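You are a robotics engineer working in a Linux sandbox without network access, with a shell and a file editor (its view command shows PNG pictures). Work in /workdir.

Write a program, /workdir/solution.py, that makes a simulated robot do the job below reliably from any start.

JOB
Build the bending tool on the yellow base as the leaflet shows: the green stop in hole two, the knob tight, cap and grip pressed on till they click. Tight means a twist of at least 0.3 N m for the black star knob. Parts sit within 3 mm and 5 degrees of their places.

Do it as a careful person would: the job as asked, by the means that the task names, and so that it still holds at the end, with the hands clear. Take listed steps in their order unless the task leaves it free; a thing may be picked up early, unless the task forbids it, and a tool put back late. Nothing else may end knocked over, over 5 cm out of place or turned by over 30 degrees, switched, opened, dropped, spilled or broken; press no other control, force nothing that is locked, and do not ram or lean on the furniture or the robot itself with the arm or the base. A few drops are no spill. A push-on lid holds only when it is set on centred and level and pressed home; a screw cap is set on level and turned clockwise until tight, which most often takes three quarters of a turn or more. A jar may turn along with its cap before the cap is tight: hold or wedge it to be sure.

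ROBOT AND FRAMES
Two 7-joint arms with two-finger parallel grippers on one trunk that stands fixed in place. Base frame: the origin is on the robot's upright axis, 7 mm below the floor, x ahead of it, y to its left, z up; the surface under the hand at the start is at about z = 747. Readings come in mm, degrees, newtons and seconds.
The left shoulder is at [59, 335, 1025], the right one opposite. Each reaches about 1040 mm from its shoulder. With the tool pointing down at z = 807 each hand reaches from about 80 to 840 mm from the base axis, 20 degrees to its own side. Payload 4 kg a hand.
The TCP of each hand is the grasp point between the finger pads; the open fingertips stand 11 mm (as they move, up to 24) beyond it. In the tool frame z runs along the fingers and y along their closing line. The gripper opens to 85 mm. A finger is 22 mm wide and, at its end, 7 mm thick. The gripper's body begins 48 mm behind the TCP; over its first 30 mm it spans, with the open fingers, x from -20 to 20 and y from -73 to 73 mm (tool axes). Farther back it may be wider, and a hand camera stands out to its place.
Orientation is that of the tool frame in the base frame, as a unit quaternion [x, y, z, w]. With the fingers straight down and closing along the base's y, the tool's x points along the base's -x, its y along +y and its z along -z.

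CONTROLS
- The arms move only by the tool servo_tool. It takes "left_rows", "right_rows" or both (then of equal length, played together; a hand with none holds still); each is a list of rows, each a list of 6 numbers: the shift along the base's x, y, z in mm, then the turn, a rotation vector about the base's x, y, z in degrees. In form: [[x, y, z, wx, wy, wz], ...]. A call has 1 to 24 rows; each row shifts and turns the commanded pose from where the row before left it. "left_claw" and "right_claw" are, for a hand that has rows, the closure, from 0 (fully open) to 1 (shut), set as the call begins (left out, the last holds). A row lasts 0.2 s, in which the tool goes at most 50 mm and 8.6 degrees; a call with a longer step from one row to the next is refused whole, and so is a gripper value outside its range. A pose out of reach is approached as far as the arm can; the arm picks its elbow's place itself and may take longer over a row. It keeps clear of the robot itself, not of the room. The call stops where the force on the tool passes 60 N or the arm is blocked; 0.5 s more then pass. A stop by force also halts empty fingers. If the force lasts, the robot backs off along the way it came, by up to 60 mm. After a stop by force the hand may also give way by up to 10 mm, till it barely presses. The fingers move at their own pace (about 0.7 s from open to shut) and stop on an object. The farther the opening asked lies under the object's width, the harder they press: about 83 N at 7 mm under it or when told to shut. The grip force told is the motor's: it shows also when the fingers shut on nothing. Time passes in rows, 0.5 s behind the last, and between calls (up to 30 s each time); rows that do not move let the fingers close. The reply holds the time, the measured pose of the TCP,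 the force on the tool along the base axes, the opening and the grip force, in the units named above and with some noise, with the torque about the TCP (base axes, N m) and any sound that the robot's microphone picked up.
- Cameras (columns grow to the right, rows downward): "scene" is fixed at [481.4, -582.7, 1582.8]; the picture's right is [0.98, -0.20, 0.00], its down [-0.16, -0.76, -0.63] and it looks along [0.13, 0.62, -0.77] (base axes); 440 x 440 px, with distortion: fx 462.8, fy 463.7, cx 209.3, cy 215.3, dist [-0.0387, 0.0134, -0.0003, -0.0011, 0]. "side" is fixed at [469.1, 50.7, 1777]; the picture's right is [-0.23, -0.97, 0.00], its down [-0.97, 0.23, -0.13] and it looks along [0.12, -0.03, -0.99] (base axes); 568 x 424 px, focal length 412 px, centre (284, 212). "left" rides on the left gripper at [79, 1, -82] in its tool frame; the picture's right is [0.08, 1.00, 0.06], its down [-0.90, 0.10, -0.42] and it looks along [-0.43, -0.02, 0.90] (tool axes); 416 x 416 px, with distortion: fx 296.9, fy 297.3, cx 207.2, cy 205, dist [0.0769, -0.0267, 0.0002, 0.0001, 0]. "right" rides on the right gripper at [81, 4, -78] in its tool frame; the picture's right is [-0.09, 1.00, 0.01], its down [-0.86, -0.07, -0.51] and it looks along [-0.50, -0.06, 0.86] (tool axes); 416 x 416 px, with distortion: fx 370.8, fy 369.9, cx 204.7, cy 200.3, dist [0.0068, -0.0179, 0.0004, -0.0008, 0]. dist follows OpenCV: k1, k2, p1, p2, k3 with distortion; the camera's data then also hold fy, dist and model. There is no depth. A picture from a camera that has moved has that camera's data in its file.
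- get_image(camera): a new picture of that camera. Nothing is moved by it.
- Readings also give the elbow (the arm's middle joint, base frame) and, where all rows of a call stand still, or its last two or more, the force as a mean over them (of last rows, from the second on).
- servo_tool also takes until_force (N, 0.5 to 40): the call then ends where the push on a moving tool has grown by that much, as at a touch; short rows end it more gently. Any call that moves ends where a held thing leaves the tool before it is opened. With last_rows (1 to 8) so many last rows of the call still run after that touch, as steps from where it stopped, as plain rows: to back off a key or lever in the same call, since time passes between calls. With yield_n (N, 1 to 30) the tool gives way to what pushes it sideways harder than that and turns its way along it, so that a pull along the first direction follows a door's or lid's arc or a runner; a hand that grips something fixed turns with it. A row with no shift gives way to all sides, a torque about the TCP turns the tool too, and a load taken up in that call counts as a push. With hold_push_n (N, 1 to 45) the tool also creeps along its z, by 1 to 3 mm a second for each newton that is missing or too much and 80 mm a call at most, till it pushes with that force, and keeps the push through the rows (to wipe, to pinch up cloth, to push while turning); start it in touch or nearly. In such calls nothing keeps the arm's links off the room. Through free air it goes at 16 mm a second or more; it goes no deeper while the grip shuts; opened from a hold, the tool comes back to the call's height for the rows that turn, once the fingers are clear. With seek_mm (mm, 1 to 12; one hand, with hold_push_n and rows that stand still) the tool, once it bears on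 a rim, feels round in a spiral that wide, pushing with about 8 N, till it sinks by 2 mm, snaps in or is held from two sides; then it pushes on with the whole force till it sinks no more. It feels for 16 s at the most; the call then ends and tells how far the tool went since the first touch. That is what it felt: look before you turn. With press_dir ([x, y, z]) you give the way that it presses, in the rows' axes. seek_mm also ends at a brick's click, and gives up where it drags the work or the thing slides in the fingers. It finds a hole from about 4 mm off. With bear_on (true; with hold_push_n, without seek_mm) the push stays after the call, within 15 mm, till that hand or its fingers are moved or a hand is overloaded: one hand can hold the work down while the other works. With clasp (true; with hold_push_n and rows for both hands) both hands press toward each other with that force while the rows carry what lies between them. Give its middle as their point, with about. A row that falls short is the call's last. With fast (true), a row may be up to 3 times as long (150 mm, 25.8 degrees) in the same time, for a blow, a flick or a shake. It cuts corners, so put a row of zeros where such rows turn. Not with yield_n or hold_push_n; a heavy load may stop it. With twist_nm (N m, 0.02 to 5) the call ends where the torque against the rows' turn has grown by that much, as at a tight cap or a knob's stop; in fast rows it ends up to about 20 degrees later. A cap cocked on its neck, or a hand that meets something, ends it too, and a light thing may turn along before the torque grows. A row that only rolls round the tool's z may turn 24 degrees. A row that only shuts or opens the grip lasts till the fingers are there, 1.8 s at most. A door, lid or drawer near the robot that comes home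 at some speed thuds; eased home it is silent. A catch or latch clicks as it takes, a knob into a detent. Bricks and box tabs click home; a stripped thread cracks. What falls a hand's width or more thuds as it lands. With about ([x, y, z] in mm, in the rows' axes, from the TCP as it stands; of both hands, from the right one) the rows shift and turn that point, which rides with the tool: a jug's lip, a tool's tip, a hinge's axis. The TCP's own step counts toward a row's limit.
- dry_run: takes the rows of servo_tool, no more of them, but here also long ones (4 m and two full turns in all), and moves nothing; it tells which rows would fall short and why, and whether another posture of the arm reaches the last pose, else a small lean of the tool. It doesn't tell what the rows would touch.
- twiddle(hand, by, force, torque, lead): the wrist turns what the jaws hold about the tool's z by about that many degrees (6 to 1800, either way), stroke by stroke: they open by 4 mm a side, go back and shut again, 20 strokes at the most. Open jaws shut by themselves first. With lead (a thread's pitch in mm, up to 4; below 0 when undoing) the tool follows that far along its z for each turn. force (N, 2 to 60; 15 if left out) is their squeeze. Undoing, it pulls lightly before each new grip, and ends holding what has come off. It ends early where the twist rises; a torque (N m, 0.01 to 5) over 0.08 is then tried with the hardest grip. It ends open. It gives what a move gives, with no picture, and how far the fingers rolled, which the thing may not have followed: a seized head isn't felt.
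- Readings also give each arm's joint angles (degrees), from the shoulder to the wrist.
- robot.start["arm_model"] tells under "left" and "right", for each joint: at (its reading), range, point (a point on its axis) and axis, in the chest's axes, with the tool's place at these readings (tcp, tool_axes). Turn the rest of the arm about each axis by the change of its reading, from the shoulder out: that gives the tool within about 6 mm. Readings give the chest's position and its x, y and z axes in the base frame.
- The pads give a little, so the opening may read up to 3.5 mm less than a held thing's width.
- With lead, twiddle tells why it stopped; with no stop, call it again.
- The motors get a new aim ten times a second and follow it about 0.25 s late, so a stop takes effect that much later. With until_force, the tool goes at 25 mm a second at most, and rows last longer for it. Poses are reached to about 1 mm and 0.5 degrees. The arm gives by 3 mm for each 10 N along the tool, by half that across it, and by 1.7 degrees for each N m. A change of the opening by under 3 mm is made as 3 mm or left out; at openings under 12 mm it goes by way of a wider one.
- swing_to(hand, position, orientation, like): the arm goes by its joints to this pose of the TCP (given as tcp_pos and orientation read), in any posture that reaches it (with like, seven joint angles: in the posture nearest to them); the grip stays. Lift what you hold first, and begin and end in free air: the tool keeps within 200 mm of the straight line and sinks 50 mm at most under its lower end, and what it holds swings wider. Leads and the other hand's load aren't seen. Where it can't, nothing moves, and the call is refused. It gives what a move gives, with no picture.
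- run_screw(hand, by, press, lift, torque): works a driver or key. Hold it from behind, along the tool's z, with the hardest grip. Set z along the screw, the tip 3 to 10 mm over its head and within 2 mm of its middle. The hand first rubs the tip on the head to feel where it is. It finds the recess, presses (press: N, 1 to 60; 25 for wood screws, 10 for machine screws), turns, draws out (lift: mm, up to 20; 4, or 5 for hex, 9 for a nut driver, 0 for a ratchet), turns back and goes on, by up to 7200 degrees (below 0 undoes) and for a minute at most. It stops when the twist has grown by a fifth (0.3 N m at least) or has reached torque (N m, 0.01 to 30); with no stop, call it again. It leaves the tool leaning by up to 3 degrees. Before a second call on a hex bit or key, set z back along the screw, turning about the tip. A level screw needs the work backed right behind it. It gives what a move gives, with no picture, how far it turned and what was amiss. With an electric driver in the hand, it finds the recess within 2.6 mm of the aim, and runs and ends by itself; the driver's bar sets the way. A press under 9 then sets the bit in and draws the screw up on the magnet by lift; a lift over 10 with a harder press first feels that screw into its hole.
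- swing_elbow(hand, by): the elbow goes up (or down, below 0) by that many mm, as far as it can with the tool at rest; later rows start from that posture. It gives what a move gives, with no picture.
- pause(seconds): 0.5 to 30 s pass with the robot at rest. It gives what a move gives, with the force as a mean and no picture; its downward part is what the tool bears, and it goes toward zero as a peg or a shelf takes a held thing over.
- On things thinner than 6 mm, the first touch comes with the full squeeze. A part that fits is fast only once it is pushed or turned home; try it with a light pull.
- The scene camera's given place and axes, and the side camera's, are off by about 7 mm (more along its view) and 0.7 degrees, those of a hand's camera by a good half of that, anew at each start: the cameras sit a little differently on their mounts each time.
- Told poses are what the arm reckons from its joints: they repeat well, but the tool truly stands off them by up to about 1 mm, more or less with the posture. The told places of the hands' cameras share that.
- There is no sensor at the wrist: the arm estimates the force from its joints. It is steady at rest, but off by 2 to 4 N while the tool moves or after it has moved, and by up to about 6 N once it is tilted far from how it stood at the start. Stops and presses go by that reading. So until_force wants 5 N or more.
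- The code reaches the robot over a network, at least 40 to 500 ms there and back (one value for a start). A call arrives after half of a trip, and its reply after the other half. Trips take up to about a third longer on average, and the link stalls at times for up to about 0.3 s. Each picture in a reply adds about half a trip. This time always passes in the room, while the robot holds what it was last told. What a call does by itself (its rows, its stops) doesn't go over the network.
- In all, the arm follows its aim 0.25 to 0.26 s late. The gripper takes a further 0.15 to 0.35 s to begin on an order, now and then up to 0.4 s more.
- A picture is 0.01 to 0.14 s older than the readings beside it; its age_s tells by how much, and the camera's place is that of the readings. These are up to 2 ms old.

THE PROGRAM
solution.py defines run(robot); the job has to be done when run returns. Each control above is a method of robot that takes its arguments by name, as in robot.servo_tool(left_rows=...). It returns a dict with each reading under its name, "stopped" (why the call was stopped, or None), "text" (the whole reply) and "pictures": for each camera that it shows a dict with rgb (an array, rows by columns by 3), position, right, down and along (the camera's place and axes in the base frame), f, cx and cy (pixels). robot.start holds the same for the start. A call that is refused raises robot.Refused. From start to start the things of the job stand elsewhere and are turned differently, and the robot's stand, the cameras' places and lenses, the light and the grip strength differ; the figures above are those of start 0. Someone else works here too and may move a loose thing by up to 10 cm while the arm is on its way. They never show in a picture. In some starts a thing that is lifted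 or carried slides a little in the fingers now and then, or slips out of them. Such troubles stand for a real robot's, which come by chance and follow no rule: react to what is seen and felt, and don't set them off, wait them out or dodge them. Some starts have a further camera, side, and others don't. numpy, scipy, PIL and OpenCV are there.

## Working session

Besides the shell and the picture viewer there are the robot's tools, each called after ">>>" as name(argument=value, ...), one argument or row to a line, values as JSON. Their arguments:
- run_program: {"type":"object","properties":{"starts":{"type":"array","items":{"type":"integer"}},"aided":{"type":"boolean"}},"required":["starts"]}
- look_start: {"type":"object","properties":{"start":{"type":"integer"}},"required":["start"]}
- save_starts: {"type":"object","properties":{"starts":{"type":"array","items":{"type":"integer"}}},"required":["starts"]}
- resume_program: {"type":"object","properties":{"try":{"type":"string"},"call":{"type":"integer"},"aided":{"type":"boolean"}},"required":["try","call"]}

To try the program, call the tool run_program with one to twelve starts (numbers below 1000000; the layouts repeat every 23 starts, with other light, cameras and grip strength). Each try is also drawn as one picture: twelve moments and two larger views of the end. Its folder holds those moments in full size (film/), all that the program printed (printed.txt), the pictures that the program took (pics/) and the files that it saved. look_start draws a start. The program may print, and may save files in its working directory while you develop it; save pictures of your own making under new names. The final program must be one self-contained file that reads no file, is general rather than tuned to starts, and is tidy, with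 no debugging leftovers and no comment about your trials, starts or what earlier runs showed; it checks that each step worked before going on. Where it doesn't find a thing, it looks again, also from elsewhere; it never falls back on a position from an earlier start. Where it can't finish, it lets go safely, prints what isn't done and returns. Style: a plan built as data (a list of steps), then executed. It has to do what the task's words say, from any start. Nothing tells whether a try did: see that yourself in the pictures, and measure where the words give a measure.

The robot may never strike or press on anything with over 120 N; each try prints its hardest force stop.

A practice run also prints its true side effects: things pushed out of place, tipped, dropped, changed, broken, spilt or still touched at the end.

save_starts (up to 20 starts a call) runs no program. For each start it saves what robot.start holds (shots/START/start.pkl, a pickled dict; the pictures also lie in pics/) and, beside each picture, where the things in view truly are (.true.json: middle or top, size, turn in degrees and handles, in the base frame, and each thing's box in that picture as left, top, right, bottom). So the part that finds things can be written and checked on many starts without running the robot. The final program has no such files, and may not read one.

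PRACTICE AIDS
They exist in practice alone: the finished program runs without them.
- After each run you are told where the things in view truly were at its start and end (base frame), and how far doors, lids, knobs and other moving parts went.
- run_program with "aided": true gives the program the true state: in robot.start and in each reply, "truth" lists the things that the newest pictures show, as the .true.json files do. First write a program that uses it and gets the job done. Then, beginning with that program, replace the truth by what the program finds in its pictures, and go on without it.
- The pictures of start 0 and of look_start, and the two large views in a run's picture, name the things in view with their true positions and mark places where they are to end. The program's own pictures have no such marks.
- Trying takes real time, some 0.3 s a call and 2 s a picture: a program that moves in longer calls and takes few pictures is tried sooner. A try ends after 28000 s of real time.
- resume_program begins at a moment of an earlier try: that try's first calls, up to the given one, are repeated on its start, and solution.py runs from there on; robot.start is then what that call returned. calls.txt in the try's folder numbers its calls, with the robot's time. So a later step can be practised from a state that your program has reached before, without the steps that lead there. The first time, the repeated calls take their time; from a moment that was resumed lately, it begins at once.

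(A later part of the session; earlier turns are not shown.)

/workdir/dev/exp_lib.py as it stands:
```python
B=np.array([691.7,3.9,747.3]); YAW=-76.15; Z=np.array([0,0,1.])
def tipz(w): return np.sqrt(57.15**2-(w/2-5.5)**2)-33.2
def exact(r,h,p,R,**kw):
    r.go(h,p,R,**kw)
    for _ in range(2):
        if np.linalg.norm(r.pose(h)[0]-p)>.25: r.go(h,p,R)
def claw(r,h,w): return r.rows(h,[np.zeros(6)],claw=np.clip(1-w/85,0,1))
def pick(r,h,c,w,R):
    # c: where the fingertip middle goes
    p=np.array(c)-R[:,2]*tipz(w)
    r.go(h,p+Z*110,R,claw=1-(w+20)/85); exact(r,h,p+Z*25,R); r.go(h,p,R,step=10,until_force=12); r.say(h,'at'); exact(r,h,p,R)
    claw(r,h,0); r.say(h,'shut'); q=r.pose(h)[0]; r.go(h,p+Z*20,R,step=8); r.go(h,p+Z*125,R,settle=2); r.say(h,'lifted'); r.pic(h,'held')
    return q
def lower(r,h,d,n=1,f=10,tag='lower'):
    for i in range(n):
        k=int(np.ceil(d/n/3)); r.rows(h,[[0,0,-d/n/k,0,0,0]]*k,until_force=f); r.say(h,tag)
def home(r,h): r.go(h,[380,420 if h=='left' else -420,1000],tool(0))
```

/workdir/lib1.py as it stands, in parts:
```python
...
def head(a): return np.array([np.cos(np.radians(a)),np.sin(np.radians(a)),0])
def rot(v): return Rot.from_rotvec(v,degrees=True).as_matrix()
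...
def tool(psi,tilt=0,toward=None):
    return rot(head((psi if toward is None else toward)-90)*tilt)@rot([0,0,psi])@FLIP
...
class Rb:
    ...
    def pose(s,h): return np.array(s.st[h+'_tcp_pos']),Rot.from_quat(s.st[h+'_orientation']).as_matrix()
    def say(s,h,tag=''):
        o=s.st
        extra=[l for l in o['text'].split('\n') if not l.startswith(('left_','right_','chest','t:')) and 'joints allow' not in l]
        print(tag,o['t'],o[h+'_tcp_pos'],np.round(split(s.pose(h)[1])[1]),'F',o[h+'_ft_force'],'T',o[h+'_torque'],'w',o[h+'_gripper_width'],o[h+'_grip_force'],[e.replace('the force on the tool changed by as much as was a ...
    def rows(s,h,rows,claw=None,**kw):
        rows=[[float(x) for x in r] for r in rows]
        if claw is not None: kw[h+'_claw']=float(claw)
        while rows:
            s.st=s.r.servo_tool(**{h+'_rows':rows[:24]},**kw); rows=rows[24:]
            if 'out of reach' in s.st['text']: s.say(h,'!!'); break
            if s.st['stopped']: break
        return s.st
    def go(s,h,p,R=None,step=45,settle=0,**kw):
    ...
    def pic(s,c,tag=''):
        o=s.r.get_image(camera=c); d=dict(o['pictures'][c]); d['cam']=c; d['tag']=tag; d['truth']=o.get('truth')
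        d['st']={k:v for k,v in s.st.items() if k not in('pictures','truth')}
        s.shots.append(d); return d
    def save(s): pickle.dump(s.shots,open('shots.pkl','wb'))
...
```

```bash
cd /workdir && cat src/a_geom.py src/b_shape.py src/c_parts.py
```

```text
import itertools

import cv2
import numpy as np
from scipy import ndimage
from scipy.spatial import cKDTree
from scipy.spatial.transform import Rotation

# ---------------------------------------------------------------- geometry (mm, degrees)

X, Y, UP = np.eye(3)


def norm(v):
    return np.linalg.norm(v, axis=-1)


def unit(v):
    v = np.asarray(v, float)
    return v / (norm(v)[..., None] + 1e-12)


def wrap(angle, period=360):
    return (angle + period / 2) % period - period / 2


def heading(angle):
    a = np.radians(angle)
    return np.stack([np.cos(a), np.sin(a), np.zeros_like(a)], -1)


def bearing(v):
    return np.degrees(np.arctan2(v[..., 1], v[..., 0]))


def angle_between(a, b):
    return np.degrees(np.arctan2(norm(np.cross(a, b)), a @ b))


def turn(vector):
    return cv2.Rodrigues(np.radians(np.asarray(vector, float)))[0]


def turn_vector(matrix):
    return Rotation.from_matrix(matrix).as_rotvec(degrees=True)


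def swing(a, b):
    """The rotation vector of the least turn that takes direction a to direction b."""
    return unit(np.cross(a, b)) * angle_between(a, b)


class Pose:
    """A place p and a set of axes R."""

    def __init__(self, p=(0, 0, 0), R=None):
        self.p = np.array(p, float)
        self.R = np.eye(3) if R is None else R

    def __call__(self, points):
        return np.asarray(points, float) @ self.R.T + self.p

    def __matmul__(self, other):
        return Pose(self(other.p), self.R @ other.R)

    def inv(self):
        return Pose(-self.p @ self.R, self.R.T)

    def shifted(self, by):
        return Pose(self.p + by, self.R)

    def turned(self, vector, about):
        R = turn(vector)
        return Pose(about + R @ (self.p - about), R @ self.R)

    @property
    def axis(self):
        return self.R[:, 2]

    @property
    def yaw(self):
        return bearing(self.R[:, 0])


# ---------------------------------------------------------------- shapes

class Prism:
    """An outline (anticlockwise) drawn up from z0 to z1; a bore if hollow."""

    def __init__(self, outline, z0, z1, hollow=False, bevel=0.3):
        closed = np.vstack([outline, outline[:1]])
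        run = np.r_[0, np.cumsum(norm(np.diff(closed, axis=0)))]
        at = np.linspace(0, run[-1], int(np.clip(run[-1] / 1.5, 24, 200)), endpoint=False)
        self.ring = np.stack([np.interp(at, run, c) for c in closed.T], 1)
        self.pitch = at[1]
        self.tangent = unit(np.roll(self.ring, -1, 0) - np.roll(self.ring, 1, 0))
        self.normal = self.tangent[:, ::-1] * [1, -1]
        self.z0, self.z1, self.hollow, self.bevel = z0, z1, hollow, bevel
        self.centre = self.ring.mean(0)
        inner = self.ring - self.centre - (bevel + 0.15) * self.normal
        self.radii = np.interp(np.arange(-180, 181), bearing(inner), norm(inner), period=360)

    def covers(self, xy):
        d = xy - self.centre
        return norm(d) < self.radii[np.rint(bearing(d)).astype(int) + 180]

    def edges(self, eye):
        """Points and directions of the rims and side outlines that face the eye."""
        facing = np.sum((eye[:2] - self.ring) * self.normal, 1) > 0
        rim = self.ring + self.normal * (self.bevel if self.hollow else -self.bevel)
        points, ways = [], []
        for z, open_to_eye in ((self.z1 - self.bevel, eye[2] > self.z1), (self.z0 + self.bevel, eye[2] < self.z0)):
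            seen = (facing & (not self.hollow)) | open_to_eye
            points.append(np.c_[rim[seen], np.full(seen.sum(), z)])
            ways.append(np.c_[self.tangent[seen], np.zeros(seen.sum())])
        if not self.hollow:
            heights = np.arange(self.z0 + 1.5, self.z1 - 1, max(self.pitch, 1.5))
            for i in np.flatnonzero(facing != np.roll(facing, 1)):
                points.append(np.c_[np.tile(self.ring[i], (len(heights), 1)), heights])
                ways.append(np.tile(UP, (len(heights), 1)))
        return np.vstack(points), np.vstack(ways)

    def hides(self, points, eye):
        ray = unit(eye - points)
        rise = np.where(np.abs(ray[:, 2]) < 1e-6, 1e-6, ray[:, 2])
        ends = (np.array([[self.z0 + self.bevel + 0.1], [self.z1 - self.bevel - 0.1]]) - points[:, 2]) / rise
        flat = np.maximum(norm(ray[:, :2]), 1e-6)
        nearest = np.sum((self.centre - points[:, :2]) * ray[:, :2], 1) / flat ** 2
        first = np.maximum(np.maximum(ends.min(0), 0.2), nearest - self.radii.max() / flat)
        last = np.minimum(np.minimum(ends.max(0), norm(eye - points)), nearest + self.radii.max() / flat)
        hidden = last > first
        t = first[hidden, None] + (last - first)[hidden, None] * np.linspace(0, 1, 7)
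        hidden[hidden] = self.covers(points[hidden, None, :2] + t[..., None] * ray[hidden, None, :2]).any(1)
        return hidden

    def skin(self, step):
        """Points all over the surface, and their normals."""
        every = slice(None, None, max(1, int(step / self.pitch)))
        layers = max(1, int(round((self.z1 - self.z0) / step)))
        ring, normal = self.ring[every], self.normal[every]
        points = [np.c_[ring, np.full(len(ring), self.z0 + (self.z1 - self.z0) * (k + 0.5) / layers)]
                  for k in range(layers)]
        normals = [np.c_[normal, np.zeros(len(ring))]] * layers
        face = grid(self.centre, self.radii.max(), step)
        face = face[self.covers(face)]
        for z, side in ((self.z0, -UP), (self.z1, UP)):
            points.append(np.c_[face, np.full(len(face), z)])
            normals.append(np.tile(side, (len(face), 1)))
        return np.vstack(points), np.vstack(normals)


def grid(centre, half, step):
    line = np.arange(-int(half / step), int(half / step) + 1) * step
    return np.stack(np.meshgrid(line, line, indexing='ij'), -1).reshape(-1, 2) + centre[:2]


def circle(radius, at=(0, 0)):
    return heading(np.arange(0, 360, 3.))[:, :2] * np.reshape(radius, (-1, 1)) + at[:2]


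def rod(diameter, z0, z1, at=(0, 0), bevel=0.3):
    return Prism(circle(diameter / 2, at), z0, z1, bevel=bevel)


def bore(diameter, z0, z1, at=(0, 0)):
    return Prism(circle(diameter / 2, at), z0, z1, hollow=True)


def block(length, width, z0, z1, at=(0, 0)):
    return Prism(np.array([[1, 1], [-1, 1], [-1, -1], [1, -1]]) * [length / 2, width / 2] + at[:2], z0, z1)


class Shape:
    """A rigid thing made of prisms."""

    def __init__(self, *prisms):
        self.prisms = prisms
        self.solids = [p for p in prisms if not p.hollow]

    def hides(self, points, eye):
        return np.any([s.hides(points, eye) for s in self.solids], 0)

    def edges(self, eye):
        points, ways = (np.vstack(a) for a in zip(*(p.edges(eye) for p in self.prisms)))
        seen = ~self.hides(points, eye)
        return points[seen], ways[seen]


# ---------------------------------------------------------------- the kit, at its nominal size

PLATE, SHOULDER, POST_TOP = 20, 74, 94.5
HOLES = {number: 55 * heading(angle) for number, angle in ((1, 150), (2, 190), (3, 230))}
BOLTS = [60 * heading(angle) for angle in (105, 45, -60)]
LEVER_TOP, ROLLER_SEAT, SPIGOT, SPIGOT_TOP = 22, 52, 175, 62


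def lever_outline():
    ends = np.vstack([circle(22), circle(13, (SPIGOT, 0))]).astype(np.float32)
    return cv2.convexHull(ends)[:, 0].astype(float)


SHAPES = {
    'base': Shape(rod(150, 0, PLATE), rod(16, PLATE, SHOULDER), rod(9, SHOULDER, POST_TOP),
                  *(bore(11.4, 0, PLATE, at) for at in HOLES.values()),
                  *(rod(17.8, PLATE, PLATE + 1.5, at) for at in BOLTS),
                  *(rod(14.4, PLATE + 1.5, PLATE + 6, at) for at in BOLTS)),
    'ring': Shape(rod(36, 0, 8), bore(16.2, 0, 8)),
    'lever': Shape(rod(36, 0, 14), Prism(lever_outline(), 14, LEVER_TOP),
                   rod(12, LEVER_TOP, SPIGOT_TOP, (SPIGOT, 0), bevel=0.6),
                   bore(15.8, 0, LEVER_TOP), bore(11.8, 14, LEVER_TOP, (ROLLER_SEAT, 0))),
    'die': Shape(rod(50, 0, 6.5), rod(44, 6.5, 17.5), rod(50, 17.5, 24), bore(15.6, 0, 24)),
    'washer': Shape(rod(34, 0, 6), bore(10.4, 0, 6)),
    'knob': Shape(rod(23.5, 0, 12.5), Prism(circle(18.4 + 2.45 * np.cos(np.radians(np.arange(0, 360, 3) * 6))), 12.5, 24),
                  bore(17, 0, 24), bore(10, 0, 24)),
    'pin': Shape(rod(12, 0, 14), rod(22, 14, 17), rod(12, 17, 37.5), rod(7.6, 37.5, 47)),
    'roller': Shape(rod(32, 0, 20), bore(11.8, 0, 20)),
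    'cap': Shape(rod(22, 0, 14, bevel=0.6)),
    'grip': Shape(rod(25.8, 0, 68.3), rod(19, 68.3, 72)),
    'stop': Shape(rod(11.6, 0, 14), rod(28, 14, 68, bevel=0.4)),
}
```

```bash
cd /workdir && cat src/d_view.py src/e_fit.py dev/common.py dev/t1.py truth.py mont.py
```

```text
# ---------------------------------------------------------------- pictures

def fingertip(opening):
    """How far the fingertips stand beyond the TCP at this opening."""
    return np.sqrt(57.15 ** 2 - (opening / 2 - 5.5) ** 2) - 33.2


def pads(opening):
    """The finger pads as a body in the tool frame."""
    corners = [(fingertip(opening) - 4, -7, -90), (fingertip(opening) - 4, 7, 0)]
    outline = np.vstack([4 * heading(a + np.arange(0, 91, 15.))[:, :2] + (u, v) for u, v, a in corners]
                        + [[fingertip(opening) - 37.5, v] for v in (11, -11)])
    shape = Shape(Prism(outline, opening / 2, opening / 2 + 6.5, bevel=0),
                  Prism(outline, -opening / 2 - 6.5, -opening / 2, bevel=0))
    return Body('pads', Pose(R=np.c_[UP, X, Y]), 1.0, shape)


class Body:
    """A shape with a pose and a size."""

    def __init__(self, name, pose, scale, shape=None):
        self.name, self.pose, self.scale = name, pose, scale
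        self.shape = shape or SHAPES[name]

    def at(self, pose):
        return Body(self.name, pose, self.scale, self.shape)

    def point(self, local):
        return self.pose(np.asarray(local, float) * self.scale)

    def local(self, points):
        return self.pose.inv()(points) / self.scale

    def edges(self, eye):
        points, ways = self.shape.edges(self.local(eye))
        return self.point(points), ways @ self.pose.R.T

    def hides(self, points, eye):
        return self.shape.hides(self.local(points), self.local(eye))


class Camera:
    """A hand's camera: where it is told to sit on the tool, and where it was found to sit."""

    def __init__(self, picture, tool):
        self.told = self.mount = tool.inv() @ camera_pose(picture)


def camera_pose(picture):
    axes = np.c_[picture['right'], picture['down'], picture['along']]
    return Pose(picture['position'], Rotation.from_matrix(axes).as_matrix())


class View:
    """A picture from a hand's camera, freed of its distortion."""

    def __init__(self, picture, camera, opening):
        self.camera, self.opening = camera, opening
        self.tool = camera_pose(picture) @ camera.told.inv()
        self.focal = np.array([picture['f'], picture.get('fy', picture['f'])])
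        self.middle = np.array([picture['cx'], picture['cy']])
        self.size = np.array(picture['rgb'].shape[1::-1])
        lens = np.array([[self.focal[0], 0, self.middle[0]], [0, self.focal[1], self.middle[1]], [0, 0, 1]])
        u, v = cv2.initUndistortRectifyMap(lens, np.array(picture.get('dist', np.zeros(5)), float), None, lens,
                                           tuple(self.size), cv2.CV_32FC1)
        straight = cv2.remap(np.float32(picture['rgb']), u, v, cv2.INTER_CUBIC, borderMode=cv2.BORDER_REPLICATE)
        self.rgb = cv2.GaussianBlur(np.clip(straight, 0, 255), (0, 0), 0.8)
        self.framed = (np.minimum(u, v) > 2) & (u < self.size[0] - 3) & (v < self.size[1] - 3)
        self.framed[[0, -1]] = self.framed[:, [0, -1]] = False
        self.mask_fingers()

    @property
    def pose(self):
        return self.tool @ self.camera.mount

    def pixels(self, in_camera):
        return in_camera[..., :2] / np.maximum(in_camera[..., 2:], 1) * self.focal + self.middle

    def project(self, points):
        return self.pixels(self.pose.inv()(points))

    def read(self, layer, uv):
        index = np.clip(uv + 0.5, 0, self.size - 1).astype(np.int32)
        return layer[index[..., 1], index[..., 0]]

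    def mask_fingers(self, margin=1.2):
        clear = self.framed.astype(np.uint8)
        half, tip = self.opening / 2, fingertip(self.opening)
        boxes = (((-11, 11), (half, half + 6.5), (tip - 38, tip)),
                 ((-8, 8), (half + 6, half + 14), (tip - 45, tip - 4)),
                 ((-20, 20), (min(half + 4, 20), max(half + 25, 62)), (-70, tip - 40)),
                 ((-36, 36), (0, 45), (-80, -56)))
        for side, box in itertools.product((1, -1), boxes):
            corners = np.array(list(itertools.product(*(np.array(box) + [-margin, margin])))) * [1, side, 1]
            cv2.fillConvexPoly(clear, cv2.convexHull(np.int32(np.rint(self.project(self.tool(corners))))), 0)
        self.clear = clear.astype(bool)

    def find_edges(self, points, ways, reach, mask):
        """For each edge point: how many pixels off the picture's edge lies, how sure that is, and how
        the pixel moves across the edge as the point moves."""
        pose = self.pose
        q = pose.inv()(points)
        uv = self.pixels(q)
        along = unit(self.project(points + 0.1 * ways) - uv)
        across = along[:, ::-1] * [1, -1]
        steps = np.arange(-reach - 1, reach + 1.01, 0.5)
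        profile = 0
        for side in (-1, 0, 1):
            at = np.float32((uv + side * along)[:, None] + across[:, None] * steps[:, None])
            profile += cv2.remap(self.rgb, at[..., 0], at[..., 1], cv2.INTER_LINEAR, borderMode=cv2.BORDER_REPLICATE) / 3
        slope = norm(profile[:, 2:] - profile[:, :-2]) / (norm(profile.mean(1))[:, None] + 30)
        before, peak, after, steps = slope[:, :-2], slope[:, 1:-1], slope[:, 2:], steps[2:-2]
        merit = peak * np.exp(-(steps / reach) ** 2) * (peak >= before) * (peak >= after) * self.read(mask, at[:, 2:-2])
        best = np.arange(len(uv)), merit.argmax(1)
        before, peak, after = before[best], peak[best], after[best]
        offset = steps[best[1]] + np.clip(0.25 * (before - after) / np.minimum(before - 2 * peak + after, -1e-6), -1, 1)
        weight = peak ** 2 / (peak ** 2 + 0.035 ** 2) * (merit[best] > 0) * self.read(mask, uv)
        gain = across * self.focal / np.maximum(q[:, 2:], 1)
        gain = np.c_[gain, -np.sum(gain * q[:, :2], 1) / np.maximum(q[:, 2], 1)]
        return offset, weight, gain @ pose.R.T


# ---------------------------------------------------------------- fitting shapes to pictures

def visible_edges(body, view, others=()):
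    eye = view.pose.p
    points, ways = body.edges(eye)
    seen = view.read(view.framed, view.project(points))
    for other in others:
        seen[seen] = ~other.hides(points[seen], eye)
    return points[seen], ways[seen]


def robust_step(rows, offsets, weights, spread, drift, reach):
    """The step that best explains the offsets; drift is the way already gone, spread its likely size."""
    rows, offsets, weights = np.vstack(rows), np.concatenate(offsets), np.concatenate(weights)
    prior = 1 / np.maximum(spread, 1e-5) ** 2
    step = np.zeros(rows.shape[1])
    for width in np.array([1, 0.5, 0.3, 0.25]) * reach:
        weighted = rows.T * (weights / (1 + ((offsets - rows @ step) / width) ** 2))
        step = np.linalg.solve(weighted @ rows + np.diag(prior), weighted @ offsets - prior * drift)
    return step


def fit(body, views, shift, tilt=(0, 0, 0), others=(), reaches=(5, 4, 3, 2.5), frame=None):
    """Moves the body until its edges lie on those in the views. shift and tilt are how far it is likely
    to be off along and about the axes of the frame. Gives the body and the share of its edges found."""
    frame = frame or body.pose
    drift, share = np.zeros(6), 0.0
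    for reach in reaches:
        rows, offsets, weights, count = [], [], [], 0
        pivot = frame(drift[:3])
        for view in views:
            points, ways = visible_edges(body, view, others)
            if len(points):
                offset, weight, gain = view.find_edges(points, ways, reach, view.clear)
                rows.append(np.c_[gain @ frame.R, np.radians(np.cross(points - pivot, gain)) @ frame.R])
                offsets.append(offset)
                weights.append(weight)
                count += view.read(view.clear, view.project(points)).sum()
        if count < 10:
            return body, 0.0
        step = robust_step(rows, offsets, weights, np.r_[shift, tilt], drift, reach)
        drift += step
        body = body.at(body.pose.turned(frame.R @ step[3:], pivot).shifted(frame.R @ step[:3]))
        left = np.concatenate(offsets) - np.vstack(rows) @ step
        share = np.sum(np.concatenate(weights) * np.exp(-(left / 1.2) ** 2)) / count
    return body, share


def calibrate(base, views, reaches):
    """Fits the base's pose and size, and with them the cameras' mounts, to the base and the fingers."""
    cameras = list(dict.fromkeys(view.camera for view in views))
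    spread = np.r_[50, 50, 50, 30, 0.1, np.tile([5, 5, 5, 0.6, 0.6, 0.6], len(cameras)), np.full(3 * len(views), 0.25)]
    first_view = 5 + 6 * len(cameras)
    drift = np.zeros(len(spread))
    for reach in reaches:
        rows, offsets, weights = [], [], []
        for k, view in enumerate(views):
            fingers = pads(view.opening)
            mount, own = 5 + 6 * cameras.index(view.camera), first_view + 3 * k
            for body, mask in ((base, view.clear), (fingers.at(view.tool @ fingers.pose), view.framed)):
                points, ways = visible_edges(body, view)
                if len(points) < 10:
                    continue
                offset, weight, gain = view.find_edges(points, ways, reach, mask)
                row = np.zeros((len(points), len(spread)))
                row[:, mount:mount + 3] = -gain @ view.tool.R
                row[:, mount + 3:mount + 6] = -np.radians(np.cross(points - view.tool.p, gain)) @ view.tool.R
                if body is base:
                    arm = points - base.pose.p
                    row[:, :3] = row[:, own:own + 3] = gain
                    row[:, 3], row[:, 4] = np.radians(np.cross(arm, gain)[:, 2]), np.sum(arm * gain, 1)
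                rows.append(row)
                offsets.append(offset)
                weights.append(weight if body is base else weight * 0.2)
        step = robust_step(rows, offsets, weights, spread, drift, reach)
        drift[:first_view] += step[:first_view]
        base = Body('base', base.pose.turned(step[3] * UP, base.pose.p).shifted(step[:3]), base.scale * (1 + step[4]))
        for camera, change in zip(cameras, step[5:first_view].reshape(-1, 6)):
            camera.mount = Pose(change[:3], turn(change[3:])) @ camera.mount
        for view in views:
            view.mask_fingers()
    return base
import glob,pickle,sys,time
for f in sorted(glob.glob('/workdir/src/*.py')): exec(compile(open(f).read(),f,'exec'))
np.set_printoptions(precision=2,suppress=True,linewidth=200)
NAMES={'bar stop':'stop','thrust ring':'ring','bending lever':'lever','forming die':'die','thick washer':'washer','roller pin':'pin','steel roller':'roller','black star knob':'knob','pin cap':'cap','lever grip':'grip'}
def tcp(st,h): return Pose(st[h+'_tcp_pos'],Rotation.from_quat(st[h+'_orientation']).as_matrix())
def draw(bodies,v,size=330,pad=8,gamma=.7):
    if not isinstance(bodies,list): bodies=[bodies]
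    uvs=[v.project(b.edges(v.pose.p)[0]) for b in bodies]
    if pad is None: c=v.size/2; k=size/v.size[0]
    else: uv=np.clip(np.vstack(uvs),0,416); c=(uv.max(0)+uv.min(0))/2; k=size/(np.ptp(uv,axis=0).max()+2*pad)
    M=np.array([[k,0,size/2-k*c[0]],[0,k,size/2-k*c[1]]]); im=cv2.warpAffine((255*(v.rgb/255.)**gamma).astype(np.uint8),M,(size,size),flags=cv2.INTER_CUBIC)
    for uv,col in zip(uvs,itertools.cycle([(255,0,255),(0,255,255),(0,255,0)])):
        for q,ok in zip((uv-c)*k+size/2,v.read(v.clear,uv)): cv2.circle(im,tuple(int(x) for x in np.clip(np.rint(q),-9999,9999)),0 if pad is None else 1,col if ok else (90,90,255),-1)
    return im
def show(ims,cols,f='/workdir/pics/m.png'):
    ims=ims+[ims[0]*0]*(-len(ims)%cols)
    cv2.imwrite(f,np.vstack([np.hstack(ims[i:i+cols]) for i in range(0,len(ims),cols)])[...,::-1])
def label(im,t):
    im=np.ascontiguousarray(im); cv2.putText(im,t,(3,14),0,.45,(0,0,0),3); cv2.putText(im,t,(3,14),0,.45,(255,255,255),1); return im
def corr(c):
    d=c.mount@c.told.inv(); return np.r_[d.p,turn_vector(d.R)]
exec(open('/workdir/dev/common.py').read())
S=pickle.load(open('/workdir/runs/007_start0/shots.pkl','rb')); st=pickle.load(open('/workdir/shots/0/start.pkl','rb'))
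cams={h:Camera(st['pictures'][h],tcp(st,h)) for h in('left','right')}
V=[View(p,cams[p['cam']],85.3) for p in S if p['tag']=='base']
t=time.time()
b=calibrate(Body('base',Pose([695,6,745],turn([0,0,-75])),1.02),V,(24,24,16,12,8,6,4,3,2.5,2.5))
print(time.time()-t,b.pose.p,b.pose.yaw,b.scale,[corr(c) for c in cams.values()])
ims=[]
for v in (V[0],V[-1]):
    f=pads(85.3); im=draw([b,f.at(v.tool@f.pose)],v,700,None); ims.append(im)
show(ims,2)
import json,glob
def truth(s):
    out={}
    for f in glob.glob(f'/workdir/shots/{s}/pics/*.true.json'):
        for t in json.load(open(f))['things']:
            out[t['name']]=t
    return out
import sys
from PIL import Image
def mont(files,out,cols=2,scale=2):
    ims=[Image.open(f).convert('RGB') for f in files]
    w=max(i.width for i in ims); h=max(i.height for i in ims)
    w=int(w*scale);h=int(h*scale)
    rows=(len(ims)+cols-1)//cols
    M=Image.new('RGB',(w*cols,h*rows))
    for k,i in enumerate(ims): M.paste(i.resize((int(i.width*scale),int(i.height*scale)),Image.LANCZOS),(w*(k%cols),h*(k//cols)))
    M.save(out)
if __name__=='__main__': mont(sys.argv[4:],sys.argv[1],int(sys.argv[2]),float(sys.argv[3]))
```

```bash
cd /workdir && ls runs/012_start0 runs/012_start0/film runs/012_start0/pics && tail -5 runs/012_start0/calls.txt && sed -n 280,300p runs/012_start0/calls.txt
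```

```text
runs/012_start0:
calls.txt
film
film.png
pics
printed.txt
shots.pkl
solution.py

runs/012_start0/film:
00_397s.png
01_419s.png
02_419s.png
03_441s.png
04_466s.png
05_492s.png
06_492s.png
07_519s.png
08_547s.png
09_577s.png
10_577s.png
11_598s.png

runs/012_start0/pics:
337_left.json
337_left.png
338_right.json
338_right.png
355_left.json
355_left.png
361_left.json
361_left.png
367_left.json
367_left.png
380_left.json
380_left.png
386_left.json
386_left.png
392_left.json
392_left.png
407_right.json
407_right.png
411_right.json
411_right.png
426_right.json
426_right.png
440_right.json
440_right.png
446_right.json
446_right.png
389 594.6 s servo_tool
390 595.6 s servo_tool
391 596.4 s servo_tool
392 597.3 s servo_tool
393 597.4 s get_image
280 455.2 s servo_tool
281 456.4 s pause
282 457.5 s pause
283 458.7 s pause
284 459.8 s pause
285 460.9 s servo_tool
286 462.0 s pause
287 463.1 s pause
288 464.3 s pause
289 464.4 s get_image
290 464.7 s get_image
291 466.0 s servo_tool
292 467.4 s servo_tool
293 471.8 s servo_tool
294 474.6 s servo_tool
295 476.7 s servo_tool
296 477.8 s servo_tool
297 478.6 s servo_tool
298 479.5 s servo_tool
299 481.1 s servo_tool
300 482.0 s servo_tool
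```

View /workdir/start0/pics/000_scene.png

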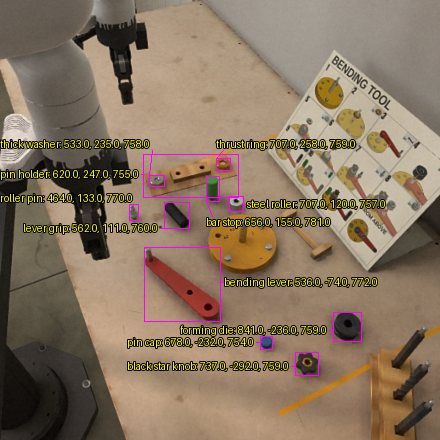

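```bash
cd /workdir && python mont.py pics/m.png 3 1.3 runs/012_start0/pics/440_right.png runs/012_start0/pics/446_right.png runs/012_start0/film/11_598s.png runs/012_start0/pics/355_left.png runs/012_start0/pics/380_left.png runs/012_start0/pics/407_right.png
```

```text
(no output)
```

View /workdir/pics/m.png

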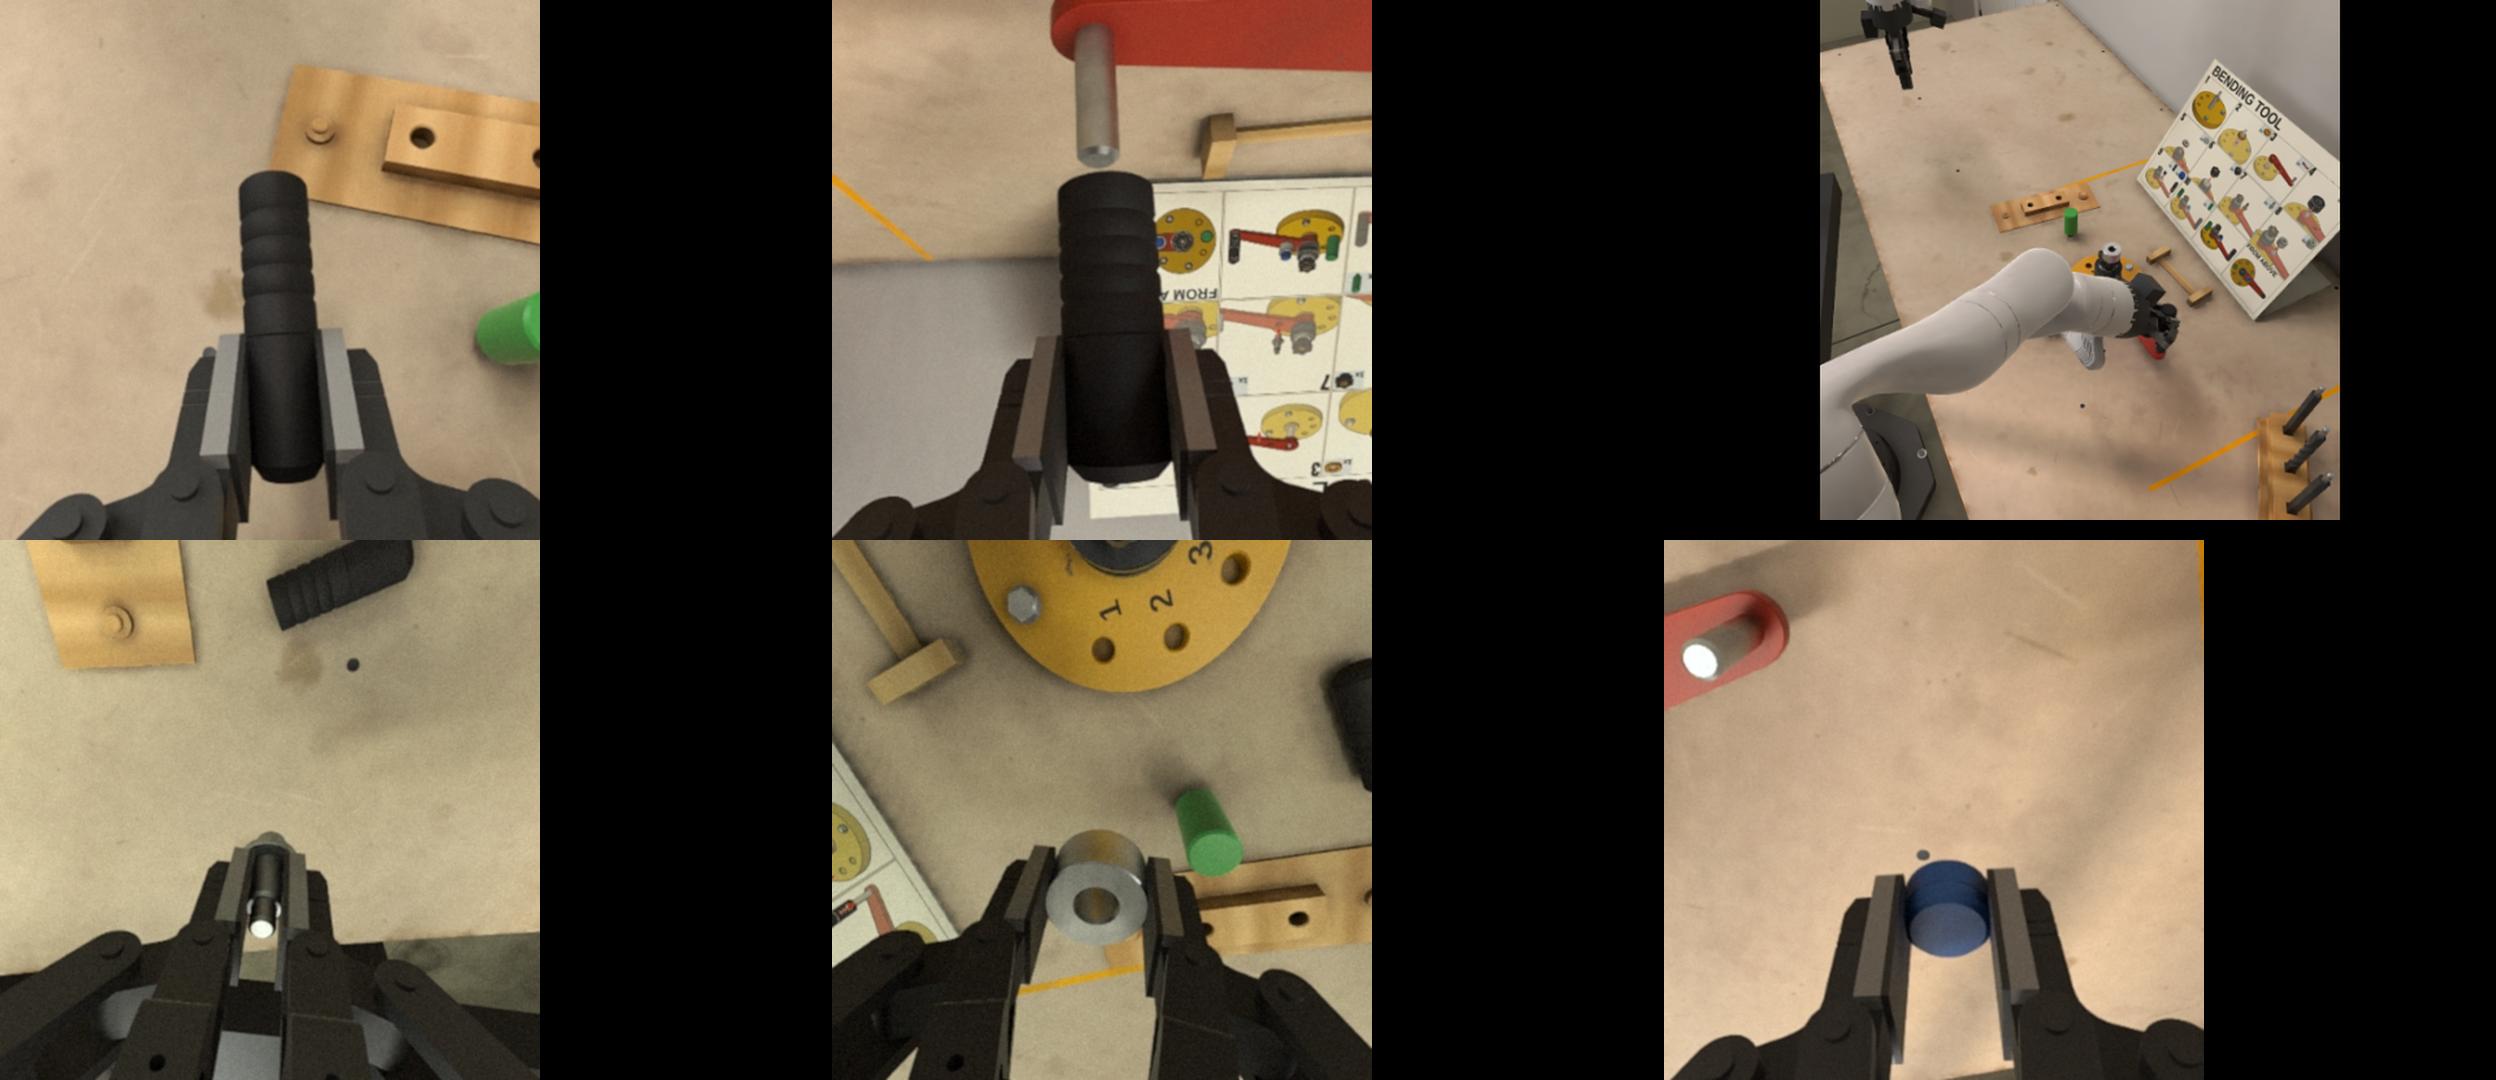

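```bash
cd /workdir && cat lib1.py dev/exp_lib.py > solution.py && cat >> solution.py <<'EOF'
def run(robot):
    r=Rb(robot); h='right'; claw(r,h,60); r.go(h,r.pose(h)[0]+Z*30); home(r,h); h='left'
    S=B+head(YAW)*52
    for c,w,dz,seat,hov,f in (([463.9,133.1,747.3],12,22,36,58,8),([707.5,120.4,747.3],32,6,53,90,8),([678.2,-231.7,747.3],22,2.5,73.5,90,8)):
        if c[1]<0: home(r,h); h='right'
        t=15 if h=='left' else 0
        c=np.array(c); R=tool(-100 if w==32 else 0,t); r.go(h,c+Z*170,R); q=pick(r,h,c+Z*dz+R[:,2]*[1,1,0]*7,w,R); off=R.T@(q-c); print('off',off)
        R=tool(-60 if h=='left' else YAW+180,t); p=S+Z*hov+R@off; r.go(h,np.r_[p[:2],900],R); exact(r,h,p,R); r.say(h,'hover'); r.pic(h,'hover')
        lower(r,h,hov-seat+3,3,f)
        if w==22:
            for n in (8,12,16,20,25,30,36,42):
                r.rows(h,[[0,0,0,0,0,0]]*6,hold_push_n=n); r.say(h,'press%d'%n)
                if 'click' in r.st['text']: print(r.st['text'],list(r.st)); break
        claw(r,h,w+10); r.go(h,np.r_[p[:2],900],R); r.pic(h,'after')
    R=tool(114,45); o=np.array([547.5,144.4,760.3]); a=head(-66); r.go(h,[540,0,920],R)
    p=o+a*45-Z*5.5-R[:,2]*tipz(26); r.go(h,p+Z*110,R,claw=1-46/85); exact(r,h,p+Z*25,R); exact(r,h,p,R,step=10)
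    claw(r,h,23); r.say(h,'w23'); q=r.pose(h)[0]; r.go(h,p+Z*20,R,step=8); r.go(h,p+Z*125,R,settle=2); r.say(h,'lifted'); r.pic(h,'held')
    P=np.c_[-Z,head(24),a]; off=P.T@(q-o); G=P.T@R
    Sp=rot([0,0,45]); R=Sp@G; p=B+head(YAW)*175+Z*96+Sp@off; r.go(h,[600,-150,950],tool(140)); r.say(h,'mid'); r.go(h,p+Z*30,R); r.say(h,'mid2'); exact(r,h,p,R); r.say(h,'hover'); r.pic(h,'hover'); print(r.st['right_joint angles'])
    r.save()
EOF
```

```text
(no output)
```

>>> resume_program(
  try="011_start0",
  call=288,
  aided=true,
)

```text
start 0: the program ran to its end; ended at 602 s after 102 calls; force stops 2, the hardest at 66 N; side effects: bn grip is still touched; picture: runs/013_start0/film.png
truly, at the start (base frame, mm): bar stop middle [656.0, 155.0, 781.0], turned 162.0 degrees; thrust ring middle [707.0, 258.0, 759.0], turned -24.0 degrees; bending lever middle [536.0, -74.0, 772.0], turned 124.0 degrees; forming die middle [841.0, -236.0, 759.0], turned 95.0 degrees; thick washer middle [533.0, 235.0, 758.0], turned 81.0 degrees; roller pin middle [464.0, 133.0, 770.0], turned -91.0 degrees; steel roller middle [707.0, 120.0, 757.0], turned -69.0 degrees; black star knob middle [737.0, -292.0, 759.0], turned -63.0 degrees; pin cap middle [678.0, -232.0, 754.0], turned -154.0 degrees; lever grip middle [562.0, 111.0, 760.0], turned -66.0 degrees; pin holder middle [620.0, 247.0, 755.0], turned -82.0 degrees
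truly, at the end (base frame, mm): bar stop middle [684.0, 203.0, 761.0], turned -88.0 degrees; bending lever middle [652.0, -70.0, 805.0], turned -118.0 degrees; forming die middle [692.0, 4.0, 809.0], turned 73.0 degrees; thick washer middle [692.0, 4.0, 824.0], turned 54.0 degrees; roller pin middle [667.0, -43.0, 806.0], turned 162.0 degrees; steel roller middle [714.0, 119.0, 757.0], turned -74.0 degrees; black star knob middle [692.0, 4.0, 839.0], turned -39.0 degrees; pin cap middle [678.0, -229.0, 754.0], turned -151.0 degrees; lever grip middle [734.0, -166.0, 879.0], turned -135.0 degrees; plain baluster middle [892.0, -334.0, 838.0], turned -24.0 degrees; lever rest middle [836.0, 4.0, 756.0], turned -69.0 degrees; twisted baluster middle [868.0, -387.0, 838.0], turned -24.0 degrees; bar stand middle [868.0, -387.0, 762.0], turned -24.0 degrees; plain baluster middle [845.0, -440.0, 838.0], turned -24.0 degrees; bending tool leaflet middle [981.0, 105.0, 879.0], turned -76.0 degrees; pin holder middle [620.0, 247.0, 755.0], turned -82.0 degrees
1 [678.5, -231.8, 899.2] -0.0 F [-0.5, -0.3, -0.7] T [0.0, 0.08, -0.12] w 0.0 64.2 ['stops so far: 2, the hardest at 66 N']
off [  2.5  -3.4 -37.8]
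hover 552.2 [700.7, -45.2, 876.2] 104.0 F [-1.4, 0.9, -0.3] T [-0.19, -0.17, -0.13] w 0.0 64.0 ['stops so far: 2, the hardest at 66 N']
lower 553.7 [700.5, -45.1, 869.0] 104.0 F [-1.4, -0.3, 0.2] T [-0.05, -0.21, 0.0] w 0.0 64.2 ['stops so far: 2, the hardest at 66 N']
lower 555.0 [700.4, -44.8, 862.2] 104.0 F [-1.2, 0.6, 0.8] T [-0.26, -0.06, 0.02] w 0.0 63.9 ['stops so far: 2, the hardest at 66 N']
lower 556.2 [700.4, -45.1, 855.6] 104.0 F [-1.2, 1.3, 0.2] T [-0.3, -0.03, 0.01] w 0.0 63.5 ['stops so far: 2, the hardest at 66 N']
press8 558.0 [701.0, -45.1, 837.4] 104.0 F [-0.9, 0.6, 0.7] T [-0.18, -0.15, 0.0] w 0.0 64.3 ['stops so far: 2, the hardest at 66 N']
press12 559.9 [701.3, -44.4, 820.4] 104.0 F [-1.5, -1.1, 9.1] T [-0.16, -0.03, 0.17] w 0.0 72.7 ['stops so far: 2, the hardest at 66 N']
press16 561.8 [701.5, -44.5, 820.3] 104.0 F [-3.9, -1.1, 16.3] T [-0.13, 0.05, 0.2] w 0.0 72.6 ['stops so far: 2, the hardest at 66 N']
press20 563.6 [701.6, -44.5, 820.2] 104.0 F [-5.2, -2.0, 20.3] T [-0.1, 0.14, 0.24] w 0.0 73.0 ['stops so far: 2, the hardest at 66 N']
press25 565.4 [701.7, -44.5, 820.2] 104.0 F [-7.3, -3.0, 25.5] T [-0.1, 0.2, 0.25] w 0.0 72.9 ['stops so far: 2, the hardest at 66 N']
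press30 567.3 [701.7, -44.5, 820.2] 104.0 F [-9.2, -3.9, 30.5] T [-0.12, 0.25, 0.26] w 0.0 72.9 ['stops so far: 2, the hardest at 66 N']
press36 569.1 [701.8, -44.5, 820.1] 104.0 F [-11.7, -5.3, 37.0] T [-0.11, 0.35, 0.28] w 0.0 72.3 ['stops so far: 2, the hardest at 66 N']
press42 571.0 [701.8, -44.5, 820.1] 104.0 F [-13.8, -6.1, 41.9] T [-0.14, 0.41, 0.3] w 0.0 73.0 ['stops so far: 2, the hardest at 66 N']
w23 584.9 [572.7, 88.2, 771.9] 114.0 F [-2.2, -2.2, -1.7] T [0.35, -0.15, -0.42] w 23.9 5.4 ['stops so far: 2, the hardest at 66 N']
lifted 587.7 [572.2, 87.8, 897.0] 114.0 F [-1.2, -2.2, -3.0] T [0.43, -0.06, -0.25] w 23.9 5.0 ['stops so far: 2, the hardest at 66 N']
mid 590.4 [600.5, -150.1, 949.5] 140.0 F [-0.8, -0.3, -0.3] T [0.06, -0.09, -0.05] w 23.9 5.3 ['stops so far: 2, the hardest at 66 N']
mid2 598.9 [726.9, -174.6, 935.2] -135.0 F [-0.7, 0.1, -0.9] T [-0.21, -0.13, 0.0] w 23.9 5.0 ['stops so far: 2, the hardest at 66 N']
hover 601.5 [725.6, -173.8, 904.8] -135.0 F [-0.3, -0.2, -0.8] T [-0.17, -0.14, -0.01] w 23.9 5.3 ['stops so far: 2, the hardest at 66 N']
[-16.9, 45.7, -28.6, 90.4, -37.9, 18.3, -99.8]
```

```bash
cd /workdir && sed -i "s/and 'joints allow' not in l\]/and 'joints allow' not in l and 'stops so far' not in l]/" lib1.py && head -c 3500 runs/013_start0/printed.txt; ls runs/013_start0/pics/*.png
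```

```text
at 480.6 [459.7, 133.2, 792.1] -0.0 F [0.5, 0.3, -1.2] T [-0.04, 0.09, 0.11] w 32.1 0.0 []
shut 483.1 [459.8, 133.2, 792.4] -0.0 F [0.3, 0.0, -0.6] T [0.0, 0.03, 0.13] w 12.0 82.7 []
lifted 486.0 [459.1, 133.2, 917.7] -0.0 F [2.2, 0.4, -0.5] T [-0.1, 0.31, 0.01] w 12.0 82.5 []
off [  7.71244305  -0.1        -44.62441285]
hover 491.8 [702.1, -41.7, 850.4] -60.0 F [0.8, 0.3, -2.2] T [-0.11, 0.15, 0.04] w 12.0 82.5 []
lower 493.3 [702.8, -42.7, 841.5] -60.0 F [-0.1, -0.4, -1.7] T [-0.19, 0.18, 0.03] w 12.0 82.7 []
lower 494.5 [702.5, -43.5, 833.7] -60.0 F [0.7, -2.5, 1.0] T [0.01, 0.05, 0.09] w 12.0 82.6 []
lower 495.8 [702.3, -43.5, 828.5] -60.0 F [-0.8, -1.8, 3.7] T [-0.1, 0.26, 0.08] w 12.0 82.3 []
at 506.8 [709.4, 123.0, 795.0] -100.0 F [0.5, 0.0, 0.2] T [-0.12, 0.28, -0.01] w 51.9 0.0 ['stopped in row 3 (left hand): force']
shut 511.5 [723.3, 117.8, 793.5] -100.0 F [0.3, 0.5, -0.6] T [-0.12, 0.15, -0.09] w 0.0 61.0 ['stops so far: 1, the hardest at 66 N']
lifted 514.4 [708.3, 124.0, 900.6] -100.0 F [0.4, 1.0, 0.0] T [-0.13, 0.26, 0.07] w 0.0 60.8 ['stops so far: 1, the hardest at 66 N']
off [ 11.78053921 -16.01144776 -44.67317357]
hover 519.2 [717.5, -39.2, 883.7] -60.0 F [0.9, 0.0, -0.9] T [-0.02, 0.35, -0.08] w 0.0 60.2 ['stops so far: 1, the hardest at 66 N']
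lower 521.1 [717.7, -38.3, 869.5] -60.0 F [1.4, -0.2, 0.1] T [-0.03, 0.37, -0.04] w 0.0 60.5 ['stops so far: 1, the hardest at 66 N']
lower 522.7 [717.2, -39.1, 855.7] -60.0 F [0.6, 0.7, 0.2] T [-0.08, 0.27, 0.09] w 0.0 61.2 ['stops so far: 1, the hardest at 66 N']
lower 524.4 [717.4, -38.4, 842.2] -60.0 F [0.6, 1.6, -0.8] T [-0.31, 0.16, 0.03] w 0.0 61.4 ['stops so far: 1, the hardest at 66 N']
at 539.4 [680.6, -236.5, 778.3] -0.0 F [-2.2, -7.3, 9.0] T [0.73, -0.1, 0.14] w 42.4 0.1 ['stops so far: 1, the hardest at 66 N']
shut 543.4 [680.7, -228.3, 785.1] 1.0 F [-2.0, 0.6, 1.5] T [0.11, -0.29, -0.12] w 0.0 64.2 ['stops so far: 2, the hardest at 66 N', 'stopped in row 1 (right hand): the force on the tool passed its limit at 60 N (the readings are from after the stop); the commanded pose is now the measured one']
lifted 546.1 [678.5, -231.8, 899.2] -0.0 F [-0.5, -0.3, -0.7] T [0.0, 0.08, -0.12] w 0.0 64.2 ['stops so far: 2, the hardest at 66 N']
off [  2.5  -3.4 -37.8]
hover 552.2 [700.7, -45.2, 876.2] 104.0 F [-1.4, 0.9, -0.3] T [-0.19, -0.17, -0.13] w 0.0 64.0 ['stops so far: 2, the hardest at 66 N']
lower 553.7 [700.5, -45.1, 869.0] 104.0 F [-1.4, -0.3, 0.2] T [-0.05, -0.21, 0.0] w 0.0 64.2 ['stops so far: 2, the hardest at 66 N']
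lower 555.0 [700.4, -44.8, 862.2] 104.0 F [-1.2, 0.6, 0.8] T [-0.26, -0.06, 0.02] w 0.0 63.9 ['stops so far: 2, the hardest at 66 N']
lower 556.2 [700.4, -45.1, 855.6] 104.0 F [-1.2, 1.3, 0.2] T [-0.3, -0.03, 0.01] w 0.0 63.5 ['stops so far: 2, the hardest at 66 N']
press8 558.0 [701.0, -45.1, 837.4] 104.0 F [-0.9, 0.6, 0.7] T [-0.18, -0.15, 0.0] w 0.0 64.3 ['stops so far: 2, the hardest at 66 N']
press12 559.9 [701.3, -44.4, 820.4] 104.0 F [-1.5, -1.1, 9.1] T [-0.16, -0.03, 0.17] w 0.0 72.7 ['stops so far: 2, the hardest at 66 N']
press16 561.8 [701.5, -44.5, 820.3] 104.0 F [-3.9, -1.1, 16.3] T [-0.13, 0.05, 0.2] w 0.0 72.6 ['stops so far: 2, the hardest at 66 N']
press20 563.6 [701.6, -44.5, 820.2] 104.0 F [-5.2, -2.0, 20.3] T [-0.1, 0.14, 0.24] w 0.0 73.0 ['stops so far: 2, the hardest at 66 N']
press25 565.4 [701.7, -44.5, 820.2] 104.0 F [-7.3, -3.0, 25.5] T [-0.1, 0.2, 0.25] w 0.0 72.9 ['stops so far: 2, the hardest at 66 N']
press30 567.3 [7runs/013_start0/pics/338_left.png
runs/013_start0/pics/339_right.png
runs/013_start0/pics/353_left.png
runs/013_start0/pics/359_left.png
runs/013_start0/pics/365_left.png
runs/013_start0/pics/378_left.png
runs/013_start0/pics/384_left.png
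runs/013_start0/pics/390_left.png
runs/013_start0/pics/405_right.png
runs/013_start0/pics/410_right.png
runs/013_start0/pics/425_right.png
runs/013_start0/pics/436_right.png
runs/013_start0/pics/444_right.png
```

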